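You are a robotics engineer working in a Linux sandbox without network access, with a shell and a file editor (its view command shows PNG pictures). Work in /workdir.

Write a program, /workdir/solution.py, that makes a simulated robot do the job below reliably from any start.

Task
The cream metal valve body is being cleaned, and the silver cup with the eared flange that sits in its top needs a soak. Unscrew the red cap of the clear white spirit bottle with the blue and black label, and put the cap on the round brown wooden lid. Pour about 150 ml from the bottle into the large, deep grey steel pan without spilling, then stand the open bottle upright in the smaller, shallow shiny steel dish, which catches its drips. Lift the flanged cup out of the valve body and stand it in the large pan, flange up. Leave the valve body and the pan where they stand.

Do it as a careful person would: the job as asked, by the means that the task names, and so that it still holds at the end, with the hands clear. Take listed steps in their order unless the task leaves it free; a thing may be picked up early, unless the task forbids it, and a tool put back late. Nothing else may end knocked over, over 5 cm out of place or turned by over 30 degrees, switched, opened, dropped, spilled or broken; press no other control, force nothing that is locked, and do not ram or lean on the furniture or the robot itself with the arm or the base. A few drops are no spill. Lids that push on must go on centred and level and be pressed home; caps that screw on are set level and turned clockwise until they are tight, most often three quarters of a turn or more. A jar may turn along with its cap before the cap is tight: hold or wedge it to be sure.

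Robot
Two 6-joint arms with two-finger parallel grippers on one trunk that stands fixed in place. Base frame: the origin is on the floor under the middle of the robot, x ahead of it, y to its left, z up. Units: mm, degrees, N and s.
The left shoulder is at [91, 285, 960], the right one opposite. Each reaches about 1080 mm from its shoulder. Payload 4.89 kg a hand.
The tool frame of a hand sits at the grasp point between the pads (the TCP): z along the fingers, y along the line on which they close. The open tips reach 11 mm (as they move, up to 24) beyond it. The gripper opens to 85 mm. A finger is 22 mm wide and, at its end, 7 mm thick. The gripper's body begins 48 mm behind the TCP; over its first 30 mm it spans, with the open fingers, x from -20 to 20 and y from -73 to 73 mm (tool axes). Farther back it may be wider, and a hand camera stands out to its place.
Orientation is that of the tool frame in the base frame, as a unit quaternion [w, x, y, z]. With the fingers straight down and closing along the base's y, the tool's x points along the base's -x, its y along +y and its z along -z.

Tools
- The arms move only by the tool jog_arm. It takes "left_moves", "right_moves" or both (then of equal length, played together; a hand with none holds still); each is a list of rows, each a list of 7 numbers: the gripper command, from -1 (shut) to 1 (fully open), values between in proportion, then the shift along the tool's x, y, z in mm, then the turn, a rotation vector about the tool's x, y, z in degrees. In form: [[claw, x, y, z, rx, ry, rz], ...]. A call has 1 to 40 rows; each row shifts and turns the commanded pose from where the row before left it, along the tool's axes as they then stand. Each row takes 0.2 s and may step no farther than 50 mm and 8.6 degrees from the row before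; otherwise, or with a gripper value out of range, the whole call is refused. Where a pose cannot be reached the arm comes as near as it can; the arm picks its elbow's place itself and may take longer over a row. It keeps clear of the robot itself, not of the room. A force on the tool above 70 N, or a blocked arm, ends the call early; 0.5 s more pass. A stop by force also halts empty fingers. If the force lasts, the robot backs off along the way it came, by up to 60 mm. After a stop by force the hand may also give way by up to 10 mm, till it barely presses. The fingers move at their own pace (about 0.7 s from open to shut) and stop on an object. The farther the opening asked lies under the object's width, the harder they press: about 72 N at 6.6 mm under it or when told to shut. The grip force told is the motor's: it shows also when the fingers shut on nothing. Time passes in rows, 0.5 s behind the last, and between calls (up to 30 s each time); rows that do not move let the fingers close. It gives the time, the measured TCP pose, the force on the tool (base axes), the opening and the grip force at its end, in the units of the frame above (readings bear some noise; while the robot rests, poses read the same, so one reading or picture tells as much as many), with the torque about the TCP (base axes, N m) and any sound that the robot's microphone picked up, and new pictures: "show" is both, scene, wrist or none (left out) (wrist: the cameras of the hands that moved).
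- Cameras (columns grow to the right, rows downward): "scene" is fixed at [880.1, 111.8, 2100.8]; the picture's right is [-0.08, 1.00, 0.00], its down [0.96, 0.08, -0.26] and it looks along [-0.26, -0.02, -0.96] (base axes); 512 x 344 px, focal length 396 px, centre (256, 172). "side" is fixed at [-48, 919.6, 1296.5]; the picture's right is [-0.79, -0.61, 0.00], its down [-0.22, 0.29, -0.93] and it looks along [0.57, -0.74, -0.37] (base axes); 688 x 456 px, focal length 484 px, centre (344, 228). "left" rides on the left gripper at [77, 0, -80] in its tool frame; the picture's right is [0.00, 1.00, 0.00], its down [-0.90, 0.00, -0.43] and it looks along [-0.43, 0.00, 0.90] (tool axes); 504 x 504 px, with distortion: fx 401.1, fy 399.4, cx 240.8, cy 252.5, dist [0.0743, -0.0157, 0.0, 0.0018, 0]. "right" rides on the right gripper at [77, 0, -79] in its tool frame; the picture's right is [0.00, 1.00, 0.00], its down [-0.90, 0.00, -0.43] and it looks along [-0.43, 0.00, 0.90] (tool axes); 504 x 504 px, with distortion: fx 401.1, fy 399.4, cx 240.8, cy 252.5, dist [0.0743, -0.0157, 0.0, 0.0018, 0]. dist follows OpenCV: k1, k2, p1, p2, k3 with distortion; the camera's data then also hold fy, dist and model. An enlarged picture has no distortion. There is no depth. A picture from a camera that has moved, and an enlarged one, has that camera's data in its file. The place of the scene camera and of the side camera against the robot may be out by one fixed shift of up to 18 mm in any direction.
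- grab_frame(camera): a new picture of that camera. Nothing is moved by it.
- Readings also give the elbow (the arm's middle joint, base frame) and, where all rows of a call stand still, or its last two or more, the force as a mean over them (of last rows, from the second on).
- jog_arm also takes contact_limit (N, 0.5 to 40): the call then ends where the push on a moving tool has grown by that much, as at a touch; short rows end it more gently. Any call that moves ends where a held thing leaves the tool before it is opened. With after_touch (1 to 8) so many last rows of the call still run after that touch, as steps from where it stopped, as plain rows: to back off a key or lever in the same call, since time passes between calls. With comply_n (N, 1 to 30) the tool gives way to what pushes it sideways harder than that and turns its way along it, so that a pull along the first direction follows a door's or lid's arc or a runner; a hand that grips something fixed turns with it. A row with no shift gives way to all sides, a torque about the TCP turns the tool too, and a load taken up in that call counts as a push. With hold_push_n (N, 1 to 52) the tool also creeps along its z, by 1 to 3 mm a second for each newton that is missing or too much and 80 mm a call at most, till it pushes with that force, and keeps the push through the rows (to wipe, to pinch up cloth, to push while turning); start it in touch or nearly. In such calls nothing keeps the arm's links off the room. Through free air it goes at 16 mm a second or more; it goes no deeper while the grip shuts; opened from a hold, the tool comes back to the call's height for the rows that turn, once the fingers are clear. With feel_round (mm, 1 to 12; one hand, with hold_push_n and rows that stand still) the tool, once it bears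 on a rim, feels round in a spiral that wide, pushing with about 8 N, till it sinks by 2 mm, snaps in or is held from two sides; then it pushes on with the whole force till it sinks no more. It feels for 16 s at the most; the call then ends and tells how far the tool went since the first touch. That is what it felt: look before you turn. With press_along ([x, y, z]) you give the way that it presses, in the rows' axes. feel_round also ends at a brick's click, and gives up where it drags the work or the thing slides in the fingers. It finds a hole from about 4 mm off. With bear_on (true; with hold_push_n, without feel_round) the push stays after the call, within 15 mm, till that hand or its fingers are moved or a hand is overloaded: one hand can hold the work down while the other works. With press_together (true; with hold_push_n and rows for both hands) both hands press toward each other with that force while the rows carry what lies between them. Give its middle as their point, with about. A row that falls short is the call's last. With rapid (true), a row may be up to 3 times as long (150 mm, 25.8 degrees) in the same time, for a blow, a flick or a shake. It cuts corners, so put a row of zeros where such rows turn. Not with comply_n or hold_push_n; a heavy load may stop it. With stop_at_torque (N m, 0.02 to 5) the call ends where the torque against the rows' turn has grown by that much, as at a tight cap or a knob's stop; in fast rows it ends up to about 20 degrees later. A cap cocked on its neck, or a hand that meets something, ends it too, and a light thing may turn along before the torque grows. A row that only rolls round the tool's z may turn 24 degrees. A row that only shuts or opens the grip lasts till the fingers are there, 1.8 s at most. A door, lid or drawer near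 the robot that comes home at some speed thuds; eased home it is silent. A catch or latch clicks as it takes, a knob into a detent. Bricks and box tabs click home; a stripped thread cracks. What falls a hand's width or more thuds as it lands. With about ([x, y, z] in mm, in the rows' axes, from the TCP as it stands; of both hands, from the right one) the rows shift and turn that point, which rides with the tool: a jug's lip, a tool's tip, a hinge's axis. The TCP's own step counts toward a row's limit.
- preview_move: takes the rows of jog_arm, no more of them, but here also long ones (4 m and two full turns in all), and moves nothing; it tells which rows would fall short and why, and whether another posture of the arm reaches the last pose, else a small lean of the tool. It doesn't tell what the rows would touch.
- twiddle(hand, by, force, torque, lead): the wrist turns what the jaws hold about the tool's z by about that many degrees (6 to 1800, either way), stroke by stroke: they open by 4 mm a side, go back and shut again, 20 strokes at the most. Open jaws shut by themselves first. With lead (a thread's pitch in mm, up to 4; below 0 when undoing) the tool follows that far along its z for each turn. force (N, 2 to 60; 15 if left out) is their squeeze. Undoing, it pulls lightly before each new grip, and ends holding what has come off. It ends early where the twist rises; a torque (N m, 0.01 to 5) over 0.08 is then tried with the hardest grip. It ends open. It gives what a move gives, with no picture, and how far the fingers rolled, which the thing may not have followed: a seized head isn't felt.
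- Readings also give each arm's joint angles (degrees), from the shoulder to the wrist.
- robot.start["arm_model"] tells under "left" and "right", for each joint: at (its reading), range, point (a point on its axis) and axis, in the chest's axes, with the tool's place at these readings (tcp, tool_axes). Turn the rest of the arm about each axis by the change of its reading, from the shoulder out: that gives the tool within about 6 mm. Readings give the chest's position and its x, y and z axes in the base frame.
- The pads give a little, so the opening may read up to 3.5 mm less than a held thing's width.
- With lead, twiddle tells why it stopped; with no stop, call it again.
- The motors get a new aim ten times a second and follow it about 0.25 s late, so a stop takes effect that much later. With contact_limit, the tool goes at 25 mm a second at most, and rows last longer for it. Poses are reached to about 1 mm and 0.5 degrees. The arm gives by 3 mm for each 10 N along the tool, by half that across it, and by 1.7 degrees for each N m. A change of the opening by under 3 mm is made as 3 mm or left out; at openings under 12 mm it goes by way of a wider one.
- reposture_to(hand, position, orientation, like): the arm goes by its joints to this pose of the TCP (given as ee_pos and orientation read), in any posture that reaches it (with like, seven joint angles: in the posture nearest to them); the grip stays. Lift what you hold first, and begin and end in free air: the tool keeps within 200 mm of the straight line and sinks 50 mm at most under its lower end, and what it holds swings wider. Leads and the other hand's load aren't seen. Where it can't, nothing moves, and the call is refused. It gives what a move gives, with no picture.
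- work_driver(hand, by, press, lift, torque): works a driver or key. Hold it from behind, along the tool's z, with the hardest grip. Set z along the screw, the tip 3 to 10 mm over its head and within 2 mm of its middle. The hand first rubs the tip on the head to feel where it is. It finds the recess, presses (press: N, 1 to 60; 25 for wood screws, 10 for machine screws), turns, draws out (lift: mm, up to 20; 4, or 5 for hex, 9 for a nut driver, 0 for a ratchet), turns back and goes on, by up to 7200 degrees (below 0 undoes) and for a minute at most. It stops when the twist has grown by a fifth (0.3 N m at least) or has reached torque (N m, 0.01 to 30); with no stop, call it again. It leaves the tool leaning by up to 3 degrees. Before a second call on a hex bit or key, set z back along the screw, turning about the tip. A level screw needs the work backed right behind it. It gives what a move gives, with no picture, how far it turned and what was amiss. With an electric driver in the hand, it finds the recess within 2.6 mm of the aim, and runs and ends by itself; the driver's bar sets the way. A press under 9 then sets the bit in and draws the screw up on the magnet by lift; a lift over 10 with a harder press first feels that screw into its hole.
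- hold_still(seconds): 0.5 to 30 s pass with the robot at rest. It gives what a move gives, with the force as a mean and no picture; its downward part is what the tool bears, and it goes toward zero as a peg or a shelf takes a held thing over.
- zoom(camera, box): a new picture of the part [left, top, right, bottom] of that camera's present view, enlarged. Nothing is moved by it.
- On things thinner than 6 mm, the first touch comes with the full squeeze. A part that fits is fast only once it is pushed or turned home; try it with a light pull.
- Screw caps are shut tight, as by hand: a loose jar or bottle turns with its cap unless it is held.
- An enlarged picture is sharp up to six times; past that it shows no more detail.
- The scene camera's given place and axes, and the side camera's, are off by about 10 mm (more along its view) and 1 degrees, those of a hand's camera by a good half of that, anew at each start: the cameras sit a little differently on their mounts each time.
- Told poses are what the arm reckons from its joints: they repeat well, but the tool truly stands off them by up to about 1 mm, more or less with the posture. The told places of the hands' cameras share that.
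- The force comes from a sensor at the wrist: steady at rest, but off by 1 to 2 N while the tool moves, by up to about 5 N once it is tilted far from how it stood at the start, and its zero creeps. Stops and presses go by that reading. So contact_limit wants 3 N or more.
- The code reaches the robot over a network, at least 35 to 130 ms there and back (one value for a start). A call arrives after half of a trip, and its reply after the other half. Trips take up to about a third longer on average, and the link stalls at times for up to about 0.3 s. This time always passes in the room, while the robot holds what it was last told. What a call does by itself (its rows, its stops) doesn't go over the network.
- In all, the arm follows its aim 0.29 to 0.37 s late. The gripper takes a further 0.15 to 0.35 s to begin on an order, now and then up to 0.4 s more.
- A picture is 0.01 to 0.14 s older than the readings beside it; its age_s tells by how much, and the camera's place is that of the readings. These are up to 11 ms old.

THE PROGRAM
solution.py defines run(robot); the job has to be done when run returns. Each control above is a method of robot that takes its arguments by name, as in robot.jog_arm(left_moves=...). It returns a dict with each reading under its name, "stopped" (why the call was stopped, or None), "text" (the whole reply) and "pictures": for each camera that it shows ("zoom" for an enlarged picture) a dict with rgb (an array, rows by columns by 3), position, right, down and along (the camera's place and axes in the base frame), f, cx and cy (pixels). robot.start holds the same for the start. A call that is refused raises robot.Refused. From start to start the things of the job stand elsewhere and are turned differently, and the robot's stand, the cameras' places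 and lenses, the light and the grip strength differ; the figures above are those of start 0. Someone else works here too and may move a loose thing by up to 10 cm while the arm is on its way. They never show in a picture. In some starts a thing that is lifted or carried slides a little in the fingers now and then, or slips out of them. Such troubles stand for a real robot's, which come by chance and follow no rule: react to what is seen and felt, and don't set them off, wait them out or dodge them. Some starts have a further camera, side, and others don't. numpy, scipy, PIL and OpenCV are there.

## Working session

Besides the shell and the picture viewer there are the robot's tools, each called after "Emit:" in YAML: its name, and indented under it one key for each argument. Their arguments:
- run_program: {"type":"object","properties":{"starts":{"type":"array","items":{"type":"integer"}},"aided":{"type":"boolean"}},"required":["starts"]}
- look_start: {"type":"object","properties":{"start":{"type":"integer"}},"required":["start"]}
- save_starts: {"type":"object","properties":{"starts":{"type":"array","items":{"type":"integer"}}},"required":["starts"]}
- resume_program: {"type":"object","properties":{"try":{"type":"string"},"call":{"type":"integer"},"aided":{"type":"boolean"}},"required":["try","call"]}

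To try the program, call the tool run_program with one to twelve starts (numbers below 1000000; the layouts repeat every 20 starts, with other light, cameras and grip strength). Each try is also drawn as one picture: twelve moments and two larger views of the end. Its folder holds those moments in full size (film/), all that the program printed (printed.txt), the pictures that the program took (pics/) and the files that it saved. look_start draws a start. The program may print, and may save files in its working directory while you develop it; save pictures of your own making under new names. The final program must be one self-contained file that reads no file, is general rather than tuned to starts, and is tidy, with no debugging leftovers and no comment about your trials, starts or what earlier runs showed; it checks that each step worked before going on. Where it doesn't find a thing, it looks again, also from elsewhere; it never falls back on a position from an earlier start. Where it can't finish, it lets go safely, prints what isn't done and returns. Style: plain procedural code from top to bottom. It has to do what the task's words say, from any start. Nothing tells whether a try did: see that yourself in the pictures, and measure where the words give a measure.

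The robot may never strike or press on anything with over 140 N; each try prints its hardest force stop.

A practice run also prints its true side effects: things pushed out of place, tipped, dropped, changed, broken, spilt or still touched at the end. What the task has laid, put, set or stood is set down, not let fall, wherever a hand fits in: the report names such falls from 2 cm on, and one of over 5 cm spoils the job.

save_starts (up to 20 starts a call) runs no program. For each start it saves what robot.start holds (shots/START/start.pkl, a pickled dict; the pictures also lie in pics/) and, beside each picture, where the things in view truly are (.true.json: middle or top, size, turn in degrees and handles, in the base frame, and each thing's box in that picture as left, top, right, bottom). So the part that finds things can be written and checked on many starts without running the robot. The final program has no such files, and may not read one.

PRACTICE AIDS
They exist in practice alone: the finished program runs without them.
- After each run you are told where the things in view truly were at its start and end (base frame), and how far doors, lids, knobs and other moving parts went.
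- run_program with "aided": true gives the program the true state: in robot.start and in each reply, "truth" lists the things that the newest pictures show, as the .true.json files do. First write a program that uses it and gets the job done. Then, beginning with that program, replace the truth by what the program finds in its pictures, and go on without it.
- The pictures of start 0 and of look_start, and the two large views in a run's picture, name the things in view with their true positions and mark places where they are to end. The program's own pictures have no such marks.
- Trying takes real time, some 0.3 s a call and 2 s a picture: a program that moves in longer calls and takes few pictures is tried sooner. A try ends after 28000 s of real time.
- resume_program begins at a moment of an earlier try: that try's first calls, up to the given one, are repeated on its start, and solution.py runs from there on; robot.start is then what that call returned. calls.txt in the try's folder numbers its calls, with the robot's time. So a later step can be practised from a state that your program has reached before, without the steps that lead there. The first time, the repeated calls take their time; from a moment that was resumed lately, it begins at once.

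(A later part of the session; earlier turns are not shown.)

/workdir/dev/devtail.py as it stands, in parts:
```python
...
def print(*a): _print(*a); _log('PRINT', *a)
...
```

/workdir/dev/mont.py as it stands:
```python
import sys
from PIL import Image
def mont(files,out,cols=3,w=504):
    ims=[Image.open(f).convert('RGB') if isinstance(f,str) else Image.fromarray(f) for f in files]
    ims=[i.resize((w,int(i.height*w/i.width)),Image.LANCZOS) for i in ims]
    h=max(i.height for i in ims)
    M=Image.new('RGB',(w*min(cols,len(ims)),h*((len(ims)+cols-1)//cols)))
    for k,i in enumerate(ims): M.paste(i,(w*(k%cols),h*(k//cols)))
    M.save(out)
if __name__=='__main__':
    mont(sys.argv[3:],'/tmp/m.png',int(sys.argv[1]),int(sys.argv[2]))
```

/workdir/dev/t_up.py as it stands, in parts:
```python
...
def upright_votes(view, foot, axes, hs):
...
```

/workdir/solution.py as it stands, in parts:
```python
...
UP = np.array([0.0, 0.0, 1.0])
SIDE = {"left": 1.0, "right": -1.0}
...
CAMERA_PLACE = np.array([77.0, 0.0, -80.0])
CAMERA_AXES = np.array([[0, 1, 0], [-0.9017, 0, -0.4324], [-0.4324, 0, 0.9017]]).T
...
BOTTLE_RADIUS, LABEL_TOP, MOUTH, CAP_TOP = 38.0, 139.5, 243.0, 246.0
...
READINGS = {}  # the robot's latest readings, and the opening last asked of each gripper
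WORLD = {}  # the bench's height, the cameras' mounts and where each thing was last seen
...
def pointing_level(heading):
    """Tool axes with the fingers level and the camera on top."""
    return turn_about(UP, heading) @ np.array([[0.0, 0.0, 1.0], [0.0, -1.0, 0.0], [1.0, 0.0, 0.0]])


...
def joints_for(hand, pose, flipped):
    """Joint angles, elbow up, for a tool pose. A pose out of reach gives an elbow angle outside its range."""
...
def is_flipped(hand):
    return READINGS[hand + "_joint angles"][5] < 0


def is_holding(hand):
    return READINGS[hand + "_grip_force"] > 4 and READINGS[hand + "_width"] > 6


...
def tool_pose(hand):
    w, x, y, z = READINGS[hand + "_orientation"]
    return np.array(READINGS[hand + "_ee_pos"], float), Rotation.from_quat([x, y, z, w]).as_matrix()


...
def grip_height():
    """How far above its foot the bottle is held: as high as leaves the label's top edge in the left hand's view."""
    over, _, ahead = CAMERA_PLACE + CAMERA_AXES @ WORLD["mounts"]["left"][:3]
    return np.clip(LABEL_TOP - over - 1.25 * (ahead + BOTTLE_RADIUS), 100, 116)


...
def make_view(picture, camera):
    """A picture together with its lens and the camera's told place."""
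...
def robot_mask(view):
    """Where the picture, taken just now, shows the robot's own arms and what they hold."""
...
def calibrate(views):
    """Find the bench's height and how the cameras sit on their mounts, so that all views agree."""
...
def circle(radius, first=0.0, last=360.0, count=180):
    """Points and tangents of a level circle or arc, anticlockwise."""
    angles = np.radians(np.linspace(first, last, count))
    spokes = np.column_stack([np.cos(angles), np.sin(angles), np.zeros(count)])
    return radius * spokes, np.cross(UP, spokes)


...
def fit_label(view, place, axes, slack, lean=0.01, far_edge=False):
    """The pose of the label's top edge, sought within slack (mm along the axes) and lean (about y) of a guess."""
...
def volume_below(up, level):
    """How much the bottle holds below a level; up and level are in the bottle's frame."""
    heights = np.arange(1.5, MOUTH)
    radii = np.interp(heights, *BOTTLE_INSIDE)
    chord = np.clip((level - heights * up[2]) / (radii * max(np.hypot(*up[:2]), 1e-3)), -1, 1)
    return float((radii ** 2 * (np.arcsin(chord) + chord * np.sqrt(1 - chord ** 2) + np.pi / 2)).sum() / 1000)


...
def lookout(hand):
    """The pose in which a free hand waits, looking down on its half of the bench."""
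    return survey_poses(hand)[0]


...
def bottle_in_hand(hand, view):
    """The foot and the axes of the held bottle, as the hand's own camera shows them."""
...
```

```bash
cd /workdir && cat dev/t_up.py; cat dev/amounts.py; cat dev/lib.py; cat runs/021_start1000/pics/001_scene.json; cat runs/021_start1000/pics/002_right.json
```

```text
from lib import *
from mont import mont
import sys
def upright_votes(view, foot, axes, hs):
    eye=(camera_pose(view)[0]-foot)@axes; up=axes[2]
    image = cv2.GaussianBlur(brightness(view["rgb"]), None, 1.0); out=[]; P=[]
    for h in hs:
        line,tan=circle(np.interp(h,*BOTTLE_INSIDE),count=400)
        line[:,2]=h-line[:,:2]@up[:2]/up[2]
        pixels,normals=across_edge(view,foot+line@axes.T,tan@axes.T)
        over_label = eye + (line - eye) * np.minimum((eye[2] - LABEL_TOP) / np.maximum(eye[2] - line[:, 2:], 1), 1)
        shown = (np.hypot(*over_label[:, :2].T) < BOTTLE_RADIUS - 1) & in_picture(view, pixels)
        tangents = normals[:, ::-1] * [1, -1]
        a, b, c, d = sample(image, pixels + 1.5 * np.array([normals, -normals, tangents, -tangents]))
        across, along = ((a - b) ** 2).sum(1), ((c - d) ** 2).sum(1)
        lengths = np.linalg.norm(np.gradient(pixels, axis=0), axis=1)
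        out.append(((across - 2 * along) / (across + 2 * along + 0.1 ** 2) * lengths * shown).sum()); P.append(pixels[shown])
    return np.array(out),P
ims=[]
runs=[os.path.basename(p) for a in sys.argv[1:] for p in sorted(glob.glob(f'/workdir/runs/{a}*'))]
for run in runs:
    L=pickle.load(open(f'/workdir/runs/{run}/shots.pkl','rb')); V=shots(run); res={False:[],True:[]}; last={}
    for i,(l,v) in enumerate(zip(L,V)):
        WORLD.update(v['W']); READINGS.update(v['S']); h=v['camera']
        if h!='scene' and is_flipped(h) and is_holding(h) and tool_pose(h)[1][2,0]>0.98:
            foot,axes=bottle_in_hand(h,v); after='fill' in v['W'] and v['W']['fill']-v['W']['in bottle']>20
            if len(res[after])>=3: continue
            hs=np.arange(60,175,0.25); vo,P=upright_votes(v,foot,axes,hs); vo[abs(hs-LABEL_TOP)<2.6]=0; vo[(hs>130)&after]=0; k=vo.argmax()
            res[after].append('%.0f(%.0f/%.0f)'%(volume_below(UP,hs[k]),vo[k],vo[abs(hs-hs[k])>3].max()))
            im=v['rgb'].copy()
            for q in P[k][::6]: cv2.circle(im,tuple(q.round().astype(int).tolist()),1,(255,0,0),-1)
            last[after]=im[100:]
    ims+=list(last.values())
    g=[x.split('surface_votes')[1].split() for x in open(f'/workdir/runs/{run}/log.txt') if 'surface_votes' in x]
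    print(run,'before',*res[False],'after',*res[True],'| gauge',[(x[1],x[3],x[4]) for x in g if float(x[1])<69][:4],'check',g and g[-1][3],'est %.0f'%V[-1]['W'].get('in bottle',0))
mont(ims[-12:],'/tmp/m.png',4,400)
import re,numpy as np
o=[]
for line in open('/tmp/up.txt'):
    def good(s):
        v=[(float(a),float(b),float(c)) for a,b,c in re.findall(r'(\d+)\((\d+)/(\d+)\)',s)]; v=[a for a,b,c in v if b>1.2*c and b>130]; return np.median(v) if v else np.nan
    b=good(line.split('before')[1].split('after')[0]); a=good(line.split('after')[1].split('|')[0]); o.append(f'{line.split()[0][9:]}: {b:.0f}-{a:.0f}={b-a:.0f}')
print(' | '.join(o))
import pickle, glob, os, time
for f in ['head.py']+sorted(os.path.basename(x) for x in glob.glob('/workdir/dev/v[0-9].py')): exec(open('/workdir/dev/'+f).read())
np.set_printoptions(precision=2, suppress=True, linewidth=180)
def shots(run):
    L=pickle.load(open(f'/workdir/runs/{run}/shots.pkl','rb'))
    V=[]
    for l in L:
        v=make_view(l['pic'],l['cam']); v['S']=l['S']; v['W']=l.get('W'); v['T']={t['name'] + ('_top' if 'top' in t else ''): t for t in (l['truth'] or [])}; V.append(v)
    return V
DEBUG={}
WORLD.update(mounts={},bench=800.)cat: runs/021_start1000/pics/001_scene.json: No such file or directory
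cat: runs/021_start1000/pics/002_right.json: No such file or directory
```

```bash
cd /workdir && cat runs/021_start1000/pics/004_scene.json; echo; cat runs/021_start1000/pics/092_left.json; echo; cat runs/021_start1000/pics/000_left.json; echo; cmp solution.py runs/021_start1000/solution.py && echo same; nproc; cat dev/mont.py
```

```text
{"position": [850.0, 22.8, 2104.1], "right": [-0.0223, 0.9998, 0.0], "down": [0.966, 0.0216, -0.2576], "along": [-0.2575, -0.0057, -0.9663], "f": 349.2, "cx": 256.0, "cy": 172.0, "age_s": 0.113}
{"position": [440.3, 180.0, 1098.9], "right": [0.0808, -0.9968, -0.0002], "down": [-0.4256, -0.0343, -0.9043], "along": [0.9013, 0.0731, -0.4269], "f": 401.1, "cx": 240.8, "cy": 252.5, "fy": 399.4, "dist": [0.0743, -0.0157, 0.0, 0.0018, 0], "model": "radial", "age_s": 0.036}
{"position": [358.5, 405.4, 1258.4], "right": [0.0011, 1.0, -0.0014], "down": [0.9014, -0.0003, 0.433], "along": [0.433, -0.0017, -0.9014], "f": 401.1, "cx": 240.8, "cy": 252.5, "fy": 399.4, "dist": [0.0743, -0.0157, 0.0, 0.0018, 0], "model": "radial", "age_s": 0.048}
same
2
import sys
from PIL import Image
def mont(files,out,cols=3,w=504):
    ims=[Image.open(f).convert('RGB') if isinstance(f,str) else Image.fromarray(f) for f in files]
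    ims=[i.resize((w,int(i.height*w/i.width)),Image.LANCZOS) for i in ims]
    h=max(i.height for i in ims)
    M=Image.new('RGB',(w*min(cols,len(ims)),h*((len(ims)+cols-1)//cols)))
    for k,i in enumerate(ims): M.paste(i,(w*(k%cols),h*(k//cols)))
    M.save(out)
if __name__=='__main__':
    mont(sys.argv[3:],'/tmp/m.png',int(sys.argv[1]),int(sys.argv[2]))
```

Emit:
run_program:
  starts: [1010,1011,1012,1013,1014,1015,1016,1017,1018,1019]

```text
start 1010: the program ran to its end; ended at 285 s after 160 calls; force stops 0; side effects: none; picture: runs/022_start1010/film.png
truly, at the start (base frame, mm): white spirit bottle middle [596.0, 169.0, 921.0], turned -1.0 degrees; wooden lid middle [620.0, -101.0, 819.0], turned -180.0 degrees; wash pan middle [542.0, 442.0, 838.0], turned -88.0 degrees; parts dish top [610.0, -424.0, 814.0], turned 115.0 degrees; flanged cup middle [961.0, 135.0, 905.0], turned -82.0 degrees; wash pan top [542.0, 442.0, 804.0], turned -88.0 degrees; lid middle [596.0, 169.0, 1035.0], turned -1.0 degrees
truly, at the end (base frame, mm): white spirit bottle middle [611.0, -426.0, 935.0], turned -44.0 degrees; wooden lid middle [620.0, -101.0, 819.0], turned -180.0 degrees; wash pan middle [542.0, 442.0, 838.0], turned -88.0 degrees; parts dish top [610.0, -424.0, 814.0], turned 115.0 degrees; flanged cup middle [545.0, 433.0, 832.0], turned -70.0 degrees; wash pan top [542.0, 442.0, 804.0], turned -88.0 degrees
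truly, parts that move: degreaser spray trigger turns from 0 (shut) to 20 (open) degrees: -0 at the start, -0 to -0 on the way, -0 at the end
Poured about 151 ml.
The job is done.

start 1011: the program ran to its end; ended at 294 s after 162 calls; force stops 0; side effects: none; picture: runs/022_start1011/film.png
truly, at the start (base frame, mm): white spirit bottle middle [554.0, 92.0, 921.0], turned -165.0 degrees; wooden lid middle [481.0, -191.0, 819.0], turned 90.0 degrees; wash pan middle [506.0, 387.0, 838.0], turned -101.0 degrees; parts dish top [439.0, -555.0, 814.0], turned 178.0 degrees; flanged cup middle [861.0, 35.0, 905.0], turned -82.0 degrees; wash pan top [506.0, 387.0, 804.0], turned -101.0 degrees; lid middle [554.0, 92.0, 1035.0], turned -165.0 degrees
truly, at the end (base frame, mm): white spirit bottle middle [439.0, -558.0, 935.0], turned 130.0 degrees; wooden lid middle [481.0, -191.0, 819.0], turned 90.0 degrees; wash pan middle [506.0, 387.0, 838.0], turned -101.0 degrees; parts dish top [439.0, -555.0, 814.0], turned 178.0 degrees; flanged cup middle [510.0, 378.0, 832.0], turned -71.0 degrees; wash pan top [506.0, 387.0, 804.0], turned -101.0 degrees
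truly, parts that move: degreaser spray trigger turns from 0 (shut) to 20 (open) degrees: -0 at the start, -0 to -0 on the way, -0 at the end
Poured about 148 ml.
The job is done.

start 1012: the program ran to its end; ended at 294 s after 160 calls; force stops 0; side effects: none; picture: runs/022_start1012/film.png
truly, at the start (base frame, mm): white spirit bottle middle [447.0, 48.0, 921.0], turned 76.0 degrees; wooden lid middle [419.0, -140.0, 819.0], turned 17.0 degrees; wash pan middle [466.0, 272.0, 838.0], turned -56.0 degrees; parts dish top [530.0, -320.0, 814.0], turned -179.0 degrees; flanged cup middle [861.0, 135.0, 905.0], turned -82.0 degrees; wash pan top [466.0, 272.0, 804.0], turned -56.0 degrees; lid middle [447.0, 48.0, 1035.0], turned 76.0 degrees; steel parts dish middle [530.0, -320.0, 821.0], turned -179.0 degrees; brake pad middle [688.0, -155.0, 806.0], turned -120.0 degrees
truly, at the end (base frame, mm): white spirit bottle middle [531.0, -323.0, 935.0], turned 67.0 degrees; wooden lid middle [419.0, -140.0, 819.0], turned 17.0 degrees; wash pan middle [466.0, 272.0, 838.0], turned -56.0 degrees; parts dish top [530.0, -320.0, 814.0], turned -179.0 degrees; flanged cup middle [469.0, 264.0, 832.0], turned -73.0 degrees; wash pan top [466.0, 272.0, 804.0], turned -56.0 degrees; degreaser spray trigger middle [677.0, -516.0, 1025.0], turned to -0.0 degrees (shut 0.0, open 20.0)
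truly, parts that move: degreaser spray trigger turns from 0 (shut) to 20 (open) degrees: -0 at the start, -0 to -0 on the way, -0 at the end
Poured about 148 ml.
The job is done.

start 1013: the program ran to its end; ended at 300 s after 160 calls; force stops 0; side effects: none; picture: runs/022_start1013/film.png
truly, at the start (base frame, mm): white spirit bottle middle [581.0, -1.0, 921.0], turned 93.0 degrees; wooden lid middle [549.0, -197.0, 819.0], turned -106.0 degrees; wash pan middle [630.0, 365.0, 838.0], turned 105.0 degrees; parts dish top [524.0, -417.0, 814.0], turned -136.0 degrees; flanged cup middle [911.0, 85.0, 905.0], turned -82.0 degrees; wash pan top [630.0, 365.0, 804.0], turned 105.0 degrees; lid middle [581.0, -1.0, 1035.0], turned 93.0 degrees; brake pad middle [738.0, -205.0, 806.0], turned -120.0 degrees; steel parts dish middle [524.0, -417.0, 821.0], turned -136.0 degrees
truly, at the end (base frame, mm): white spirit bottle middle [528.0, -422.0, 935.0], turned 74.0 degrees; wooden lid middle [549.0, -197.0, 819.0], turned -106.0 degrees; wash pan middle [630.0, 365.0, 838.0], turned 105.0 degrees; parts dish top [524.0, -417.0, 814.0], turned -136.0 degrees; flanged cup middle [634.0, 359.0, 832.0], turned -71.0 degrees; wash pan top [630.0, 365.0, 804.0], turned 105.0 degrees
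truly, parts that move: degreaser spray trigger turns from 0 (shut) to 20 (open) degrees: -0 at the start, -0 to -0 on the way, -0 at the end
Poured about 147 ml.
The job is done.

start 1014: the program ran to its end; ended at 389 s after 225 calls; force stops 0; side effects: none; picture: runs/022_start1014/film.png
truly, at the start (base frame, mm): white spirit bottle middle [589.0, 6.0, 921.0], turned 120.0 degrees; wooden lid middle [541.0, -362.0, 819.0], turned -144.0 degrees; wash pan middle [509.0, 364.0, 838.0], turned -153.0 degrees; parts dish top [543.0, -550.0, 814.0], turned 83.0 degrees; flanged cup middle [911.0, 35.0, 905.0], turned -82.0 degrees; wash pan top [509.0, 364.0, 804.0], turned -153.0 degrees; lid middle [589.0, 6.0, 1035.0], turned 120.0 degrees
truly, at the end (base frame, mm): white spirit bottle middle [546.0, -555.0, 935.0], turned 68.0 degrees; wooden lid middle [541.0, -362.0, 819.0], turned -144.0 degrees; wash pan middle [509.0, 364.0, 838.0], turned -153.0 degrees; parts dish top [543.0, -550.0, 814.0], turned 83.0 degrees; flanged cup middle [512.0, 353.0, 832.0], turned -71.0 degrees; wash pan top [509.0, 364.0, 804.0], turned -153.0 degrees
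truly, parts that move: degreaser spray trigger turns from 0 (shut) to 20 (open) degrees: -0 at the start, -0 to -0 on the way, -0 at the end
Poured about 151 ml.
The job is done.

start 1015: the program ran to its end; ended at 353 s after 188 calls; force stops 0; side effects: none; picture: runs/022_start1015/film.png
truly, at the start (base frame, mm): white spirit bottle middle [508.0, 155.0, 921.0], turned -54.0 degrees; wooden lid middle [481.0, -156.0, 819.0], turned 146.0 degrees; wash pan middle [562.0, 379.0, 838.0], turned -141.0 degrees; parts dish top [532.0, -432.0, 814.0], turned -170.0 degrees; flanged cup middle [911.0, 35.0, 905.0], turned -82.0 degrees; wash pan top [562.0, 379.0, 804.0], turned -141.0 degrees; lid middle [508.0, 155.0, 1035.0], turned -54.0 degrees
truly, at the end (base frame, mm): white spirit bottle middle [532.0, -435.0, 935.0], turned -82.0 degrees; wooden lid middle [481.0, -156.0, 819.0], turned 146.0 degrees; wash pan middle [562.0, 379.0, 838.0], turned -141.0 degrees; parts dish top [532.0, -432.0, 814.0], turned -170.0 degrees; flanged cup middle [568.0, 377.0, 832.0], turned -69.0 degrees; wash pan top [562.0, 379.0, 804.0], turned -141.0 degrees
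truly, parts that move: degreaser spray trigger turns from 0 (shut) to 20 (open) degrees: -0 at the start, -0 to -0 on the way, -0 at the end
Trying to put the cap on the wooden lid: stopped in row 12 (right hand): the held thing left the tool; the commanded pose is now the measured one.
Poured about 149 ml.
The job is done.

start 1016: the program ran to its end; ended at 296 s after 168 calls; force stops 0; side effects: none; picture: runs/022_start1016/film.png
truly, at the start (base frame, mm): white spirit bottle middle [600.0, -77.0, 921.0], turned 53.0 degrees; wooden lid middle [521.0, 96.0, 819.0], turned 15.0 degrees; wash pan middle [592.0, 494.0, 838.0], turned 77.0 degrees; parts dish top [538.0, -395.0, 814.0], turned -98.0 degrees; flanged cup middle [961.0, 135.0, 905.0], turned -82.0 degrees; wash pan top [592.0, 494.0, 804.0], turned 77.0 degrees; lid middle [600.0, -77.0, 1035.0], turned 53.0 degrees
truly, at the end (base frame, mm): white spirit bottle middle [539.0, -401.0, 935.0], turned 39.0 degrees; wooden lid middle [521.0, 96.0, 819.0], turned 15.0 degrees; wash pan middle [592.0, 494.0, 838.0], turned 77.0 degrees; parts dish top [538.0, -395.0, 814.0], turned -98.0 degrees; flanged cup middle [598.0, 486.0, 832.0], turned -72.0 degrees; wash pan top [592.0, 494.0, 804.0], turned 77.0 degrees
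truly, parts that move: degreaser spray trigger turns from 0 (shut) to 20 (open) degrees: -0 at the start, -0 to -0 on the way, -0 at the end
Poured about 154 ml.
The job is done.

start 1017: the program ran to its end; ended at 297 s after 156 calls; force stops 0; side effects: none; picture: runs/022_start1017/film.png
truly, at the start (base frame, mm): white spirit bottle middle [489.0, 52.0, 921.0], turned -27.0 degrees; wooden lid middle [468.0, -129.0, 819.0], turned 82.0 degrees; wash pan middle [514.0, 335.0, 838.0], turned 144.0 degrees; parts dish top [478.0, -489.0, 814.0], turned -81.0 degrees; flanged cup middle [911.0, 35.0, 905.0], turned -82.0 degrees; wash pan top [514.0, 335.0, 804.0], turned 144.0 degrees; lid middle [489.0, 52.0, 1035.0], turned -27.0 degrees
truly, at the end (base frame, mm): white spirit bottle middle [483.0, -497.0, 935.0], turned -65.0 degrees; wooden lid middle [468.0, -129.0, 819.0], turned 82.0 degrees; wash pan middle [514.0, 335.0, 838.0], turned 144.0 degrees; parts dish top [478.0, -489.0, 814.0], turned -81.0 degrees; flanged cup middle [516.0, 325.0, 832.0], turned -73.0 degrees; wash pan top [514.0, 335.0, 804.0], turned 144.0 degrees
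truly, parts that move: degreaser spray trigger turns from 0 (shut) to 20 (open) degrees: -0 at the start, -0 to -0 on the way, -0 at the end
Poured about 146 ml.
The job is done.

start 1018: the program ran to its end; ended at 305 s after 160 calls; force stops 0; side effects: none; picture: runs/022_start1018/film.png
truly, at the start (base frame, mm): white spirit bottle middle [548.0, 129.0, 921.0], turned 63.0 degrees; wooden lid middle [619.0, -97.0, 819.0], turned 9.0 degrees; wash pan middle [645.0, 482.0, 838.0], turned 176.0 degrees; parts dish top [597.0, -357.0, 814.0], turned 64.0 degrees; flanged cup middle [961.0, 135.0, 905.0], turned -82.0 degrees; wash pan top [645.0, 482.0, 804.0], turned 176.0 degrees; lid middle [548.0, 129.0, 1035.0], turned 63.0 degrees
truly, at the end (base frame, mm): white spirit bottle middle [599.0, -355.0, 935.0], turned 55.0 degrees; wooden lid middle [619.0, -97.0, 819.0], turned 9.0 degrees; wash pan middle [645.0, 482.0, 838.0], turned 176.0 degrees; parts dish top [597.0, -357.0, 814.0], turned 64.0 degrees; flanged cup middle [652.0, 479.0, 832.0], turned -68.0 degrees; wash pan top [645.0, 482.0, 804.0], turned 176.0 degrees
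truly, parts that move: degreaser spray trigger turns from 0 (shut) to 20 (open) degrees: -0 at the start, -0 to -0 on the way, -0 at the end
Poured about 149 ml.
The job is done.

start 1019: the program ran to its end; ended at 292 s after 162 calls; force stops 0; side effects: none; picture: runs/022_start1019/film.png
truly, at the start (base frame, mm): white spirit bottle middle [562.0, -11.0, 921.0], turned 74.0 degrees; wooden lid middle [558.0, -150.0, 819.0], turned -87.0 degrees; wash pan middle [593.0, 347.0, 838.0], turned -110.0 degrees; parts dish top [633.0, -413.0, 814.0], turned -176.0 degrees; flanged cup middle [961.0, 85.0, 905.0], turned -82.0 degrees; wash pan top [593.0, 347.0, 804.0], turned -110.0 degrees; lid middle [562.0, -11.0, 1035.0], turned 74.0 degrees
truly, at the end (base frame, mm): white spirit bottle middle [634.0, -415.0, 935.0], turned 70.0 degrees; wooden lid middle [558.0, -150.0, 819.0], turned -87.0 degrees; wash pan middle [593.0, 347.0, 838.0], turned -110.0 degrees; parts dish top [633.0, -413.0, 814.0], turned -176.0 degrees; flanged cup middle [596.0, 335.0, 832.0], turned -71.0 degrees; wash pan top [593.0, 347.0, 804.0], turned -110.0 degrees
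truly, parts that move: degreaser spray trigger turns from 0 (shut) to 20 (open) degrees: -0 at the start, -0 to -0 on the way, -0 at the end
Poured about 150 ml.
The job is done.
```

View /workdir/runs/022_start1015/film.png

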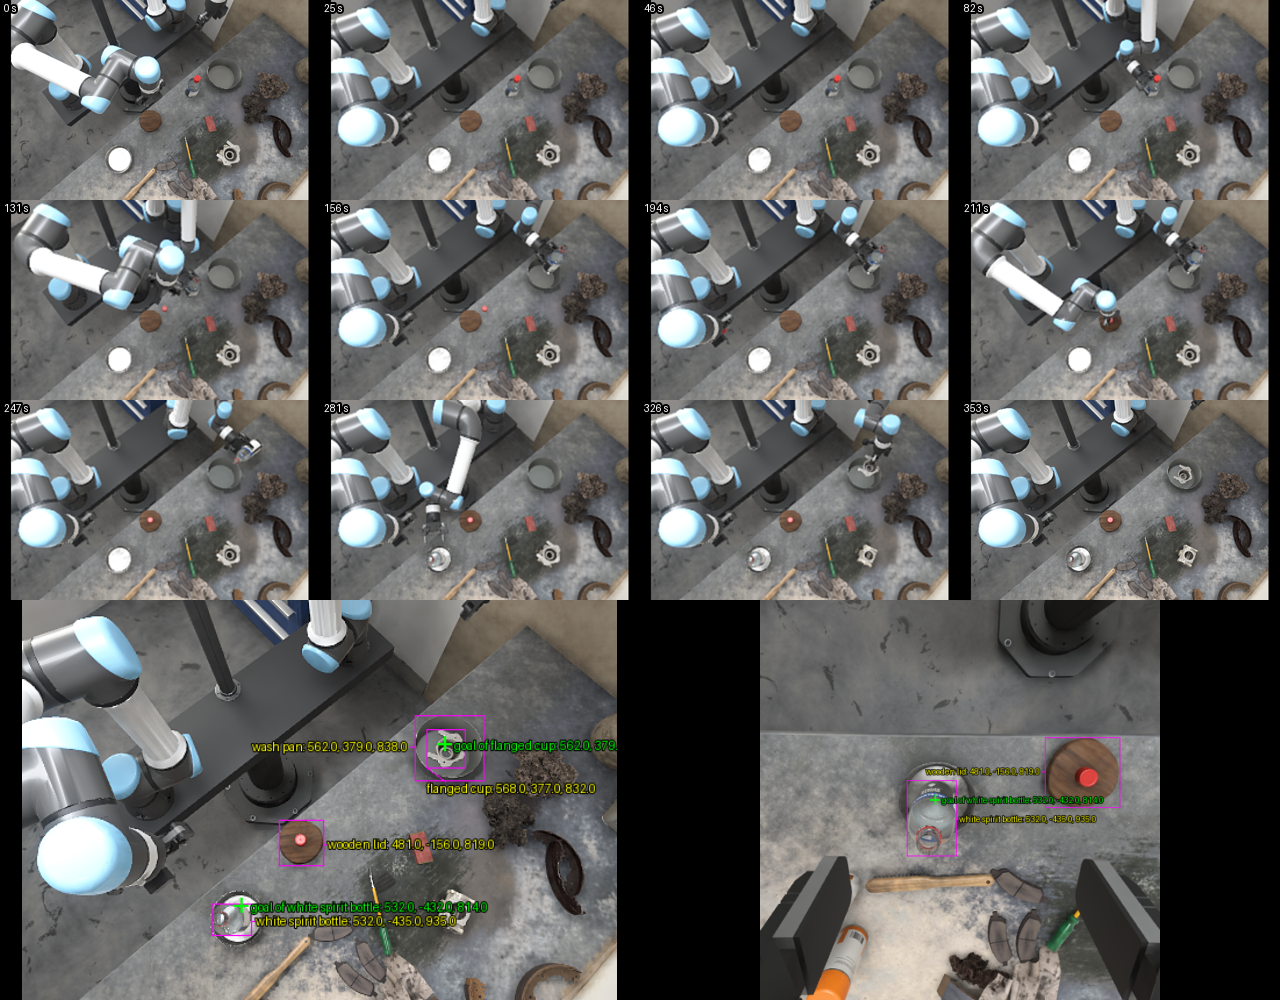

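View /workdir/runs/022_start1014/film.png

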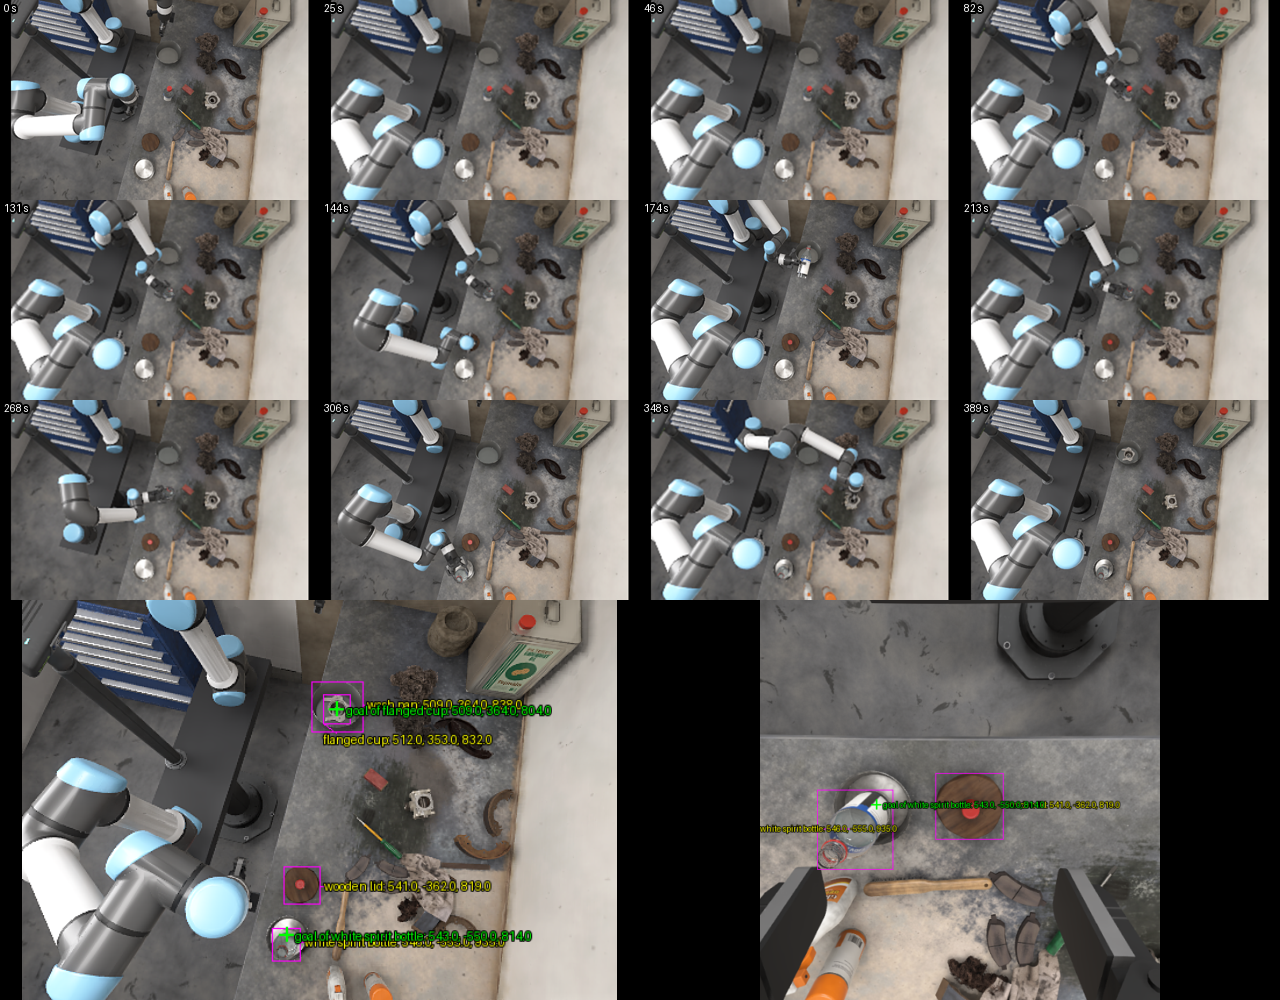

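```bash
cd /workdir/dev && cat > t_final.py <<'E'
"""Measure the amount poured from the saved pictures of unaided runs (upright level before and after)."""
import sys, glob, os, json
from PIL import Image
exec(open('/workdir/solution.py').read())
from mont import mont
src=open('t_up.py').read(); exec(src[src.index('def upright_votes'):src.index('ims=[]')])
def load(f):
    d=json.load(open(f[:-4]+'.json')); d['rgb']=np.array(Image.open(f).convert('RGB'))
    v=make_view(d,os.path.basename(f)[4:-4]); v['n']=int(os.path.basename(f)[:3]); return v
def set_pose(hand,pose,flipped=False,holding=False):
    x,y,z,w=Rotation.from_matrix(pose[1]).as_quat()
    READINGS.update({hand+'_ee_pos':pose[0],hand+'_orientation':[w,x,y,z],hand+'_joint angles':joints_for(hand,pose,flipped),hand+'_grip_force':20*holding,hand+'_width':70 if holding else 85})
def pose_of(v):
    axes=Rotation.from_matrix(v['axes']@CAMERA_AXES.T).as_matrix(); return v['place']-axes@CAMERA_PLACE,axes
for run in [p for a in sys.argv[1:] for p in sorted(glob.glob(f'/workdir/runs/{a}*'))]:
    V=[load(f) for f in sorted(glob.glob(run+'/pics/*.png')) if not os.path.basename(f).startswith('000')]
    WORLD.clear(); WORLD.update(bench=800.,mounts={})
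    for v in V[:9]:
        for h in SIDE: set_pose(h,pose_of(v) if v['camera']==h else lookout(h))
        v['robot']=robot_mask(v)
    calibrate(V[:9])
    after=False; res={False:[],True:[]}; show={}
    for v in V[9:]:
        h=v['camera']
        if h=='scene': continue
        pose=pose_of(v)
        if abs(pose[1][2,2])>0.1: continue
        if pose[1][2,0]<0.3: after=True
        if pose[1][2,0]<0.98: continue
        set_pose(h,pose,True,True)
        ax=pose[1]@pointing_level(0).T
        if fit_label(v,pose[0]+(LABEL_TOP-grip_height()-15)*ax[:,2],ax,(12,0,25),4,far_edge=True)[2]<0.5: continue
        foot,axes=bottle_in_hand(h,v)
        if np.linalg.norm((foot-pose[0])[:2])>25: continue
        hs=np.arange(60,175,0.25); vo,P=upright_votes(v,foot,axes,hs); vo[abs(hs-LABEL_TOP)<2.6]=0; vo[(hs>130)&after]=0; k=vo.argmax()
        res[after].append('%.0f(%.0f/%.0f)[%d,%+.0f]'%(volume_below(UP,hs[k]),vo[k],vo[abs(hs-hs[k])>3].max(),v['n'],(pose[0]-foot)[2]-grip_height()))
        im=v['rgb'].copy()
        for q in P[k][::6]: cv2.circle(im,tuple(q.round().astype(int).tolist()),1,(255,0,0),-1)
        Image.fromarray(im).save(f"/tmp/lv_{run[-4:]}_{v['n']:03d}.png")
    print(os.path.basename(run),'before',*res[False],'after',*res[True],'|',flush=True)
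E
(python3 t_final.py 021 > /tmp/up21.txt 2>&1 &) ; python3 t_final.py 022 > /tmp/up22.txt 2>&1; sleep 20; cat /tmp/up21.txt /tmp/up22.txt | tee /tmp/up.txt; python3 amounts.py
```

```text
021_start1000 before 560(300/131)[59,+3] 560(299/93)[92,+2] after 410(215/104)[126,+5] 410(189/106)[134,+5] |
021_start1001 before 535(158/76)[58,+3] 535(120/75)[91,+4] after 384(173/115)[127,+4] 384(161/67)[135,+4] |
021_start1002 before 626(491/143)[59,+3] 626(437/124)[93,+3] after 478(231/119)[123,+3] 478(237/106)[131,+3] |
021_start1003 before 473(247/154)[58,+1] 473(238/148)[63,+2] 473(254/157)[77,+2] 473(246/164)[96,+2] after 317(147/126)[130,+2] 511(151/137)[138,+2] |
021_start1004 before 511(183/78)[58,+2] 511(183/103)[92,+2] after 365(121/94)[124,+2] 511(110/105)[132,+2] |
021_start1005 before 624(572/53)[59,-2] 626(501/50)[64,-1] 626(474/60)[78,-1] 628(562/103)[96,+5] after 465(243/178)[136,+10] 467(179/165)[145,+10] |
021_start1006 before 659(494/81)[58,+2] 659(463/81)[91,+2] after 494(200/103)[127,+2] 501(201/91)[135,+2] |
021_start1007 before 562(215/71)[58,+2] 562(199/108)[91,+2] after 406(181/86)[125,+3] 406(202/68)[133,+3] |
021_start1008 before 499(222/157)[58,+4] 499(191/115)[91,+3] after |
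021_start1009 before 473(210/162)[59,+6] 473(236/169)[93,+6] after 329(139/111)[127,+6] 336(152/115)[135,+7] |
022_start1010 before 490(228/130)[58,+4] 486(288/126)[91,+3] after 340(196/123)[123,+6] 342(194/107)[131,+6] |
022_start1011 before 613(445/83)[58,+1] 609(441/128)[91,+1] after 452(249/92)[125,+1] 454(232/146)[133,+1] |
022_start1012 before 469(247/68)[58,-0] 469(218/111)[91,-0] after 321(158/82)[123,-0] 321(157/69)[131,-0] |
022_start1013 before 549(158/98)[58,+3] 549(125/116)[92,+3] after 406(198/81)[124,+4] 406(184/87)[132,+4] |
022_start1014 before 657(551/107)[58,+2] 659(557/83)[91,+2] after 482(252/179)[127,+2] 488(239/177)[131,+2] 486(198/46)[164,+21] 484(200/29)[168,+21] 486(229/105)[195,+1] 488(219/95)[204,+1] |
022_start1015 before 533(252/203)[58,+3] 533(246/204)[76,+3] 547(245/218)[84,+3] 549(252/232)[124,+3] after 395(194/162)[155,+4] 397(183/154)[164,+5] |
022_start1016 before 245(0/0)[47,-22] 549(180/96)[58,+1] 549(158/109)[75,+1] 549(151/63)[94,+1] after 380(136/92)[132,+1] 384(136/97)[140,+1] |
022_start1017 before 469(184/138)[58,+1] 469(218/125)[91,+1] after 329(140/138)[118,+1] 334(156/142)[127,+1] |
022_start1018 before 516(236/73)[61,+3] 518(236/64)[94,+4] after 376(151/81)[126,+4] 376(195/91)[134,+7] |
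022_start1019 before 533(102/69)[58,+4] 533(128/124)[91,+4] after 397(215/81)[125,+4] 397(211/74)[133,+4] |
1000: 560-410=150 | 1001: 535-384=151 | 1002: 626-478=148 | 1003: 473-nan=nan | 1004: 511-nan=nan | 1005: 626-465=161 | 1006: 659-498=162 | 1007: 562-406=156 | 1008: 499-nan=nan | 1009: 473-332=140 | 1010: 488-341=147 | 1011: 611-453=158 | 1012: 469-321=148 | 1013: 549-406=143 | 1014: 658-486=172 | 1015: 533-nan=nan | 1016: 549-382=167 | 1017: 469-nan=nan | 1018: 517-376=141 | 1019: nan-397=nan
```

```bash
cd /workdir/dev && python3 - <<'E'
import glob,json,os,numpy as np
from mont import mont
from PIL import Image, ImageDraw
fs=[]
for f in sorted(glob.glob('/workdir/runs/021_start1008/pics/*_left.json')):
    d=json.load(open(f)); n=int(os.path.basename(f)[:3])
    if 88<n<145: print(n,d['position'],d['along']); fs.append(f[:-5]+'.png')
mont([fs[0]]+fs[-5:],'/tmp/m1008.png',3,420)
# end views: last right-camera view of the lid (cap), last close left view of the cup
ims=[]
for run in sorted(glob.glob('/workdir/runs/02[12]_*')):
    im=Image.open(run+'/film.png').convert('RGB').crop((760,600,1160,1000)); ImageDraw.Draw(im).text((4,4),run[-4:],fill=(255,255,255)); ims.append(np.array(im))
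mont(ims,'/tmp/ends.png',5,320)
E
```

```text
91 [418.0, 61.3, 1098.9] [0.8882, -0.1582, -0.4313]
97 [451.0, 306.3, 1037.0] [0.8279, -0.5004, -0.2535]
100 [451.2, 310.1, 1024.8] [0.8278, -0.5183, -0.2145]
105 [453.3, 321.7, 957.4] [0.8127, -0.5825, -0.0199]
107 [453.3, 321.7, 957.4] [0.8127, -0.5825, -0.0198]
109 [453.3, 321.7, 957.4] [0.8127, -0.5825, -0.0198]
111 [453.3, 321.7, 957.4] [0.8127, -0.5825, -0.0197]
113 [453.3, 321.7, 957.4] [0.8127, -0.5825, -0.0197]
116 [453.3, 321.7, 957.4] [0.8127, -0.5825, -0.0197]
119 [453.0, 319.3, 974.8] [0.8181, -0.5702, -0.0756]
123 [440.7, 244.5, 1099.2] [0.8882, -0.1555, -0.4324]
131 [425.0, -348.6, 1099.5] [0.6938, -0.5812, -0.4253]
138 [354.9, -297.2, 1032.8] [0.6545, -0.5476, -0.5213]
```

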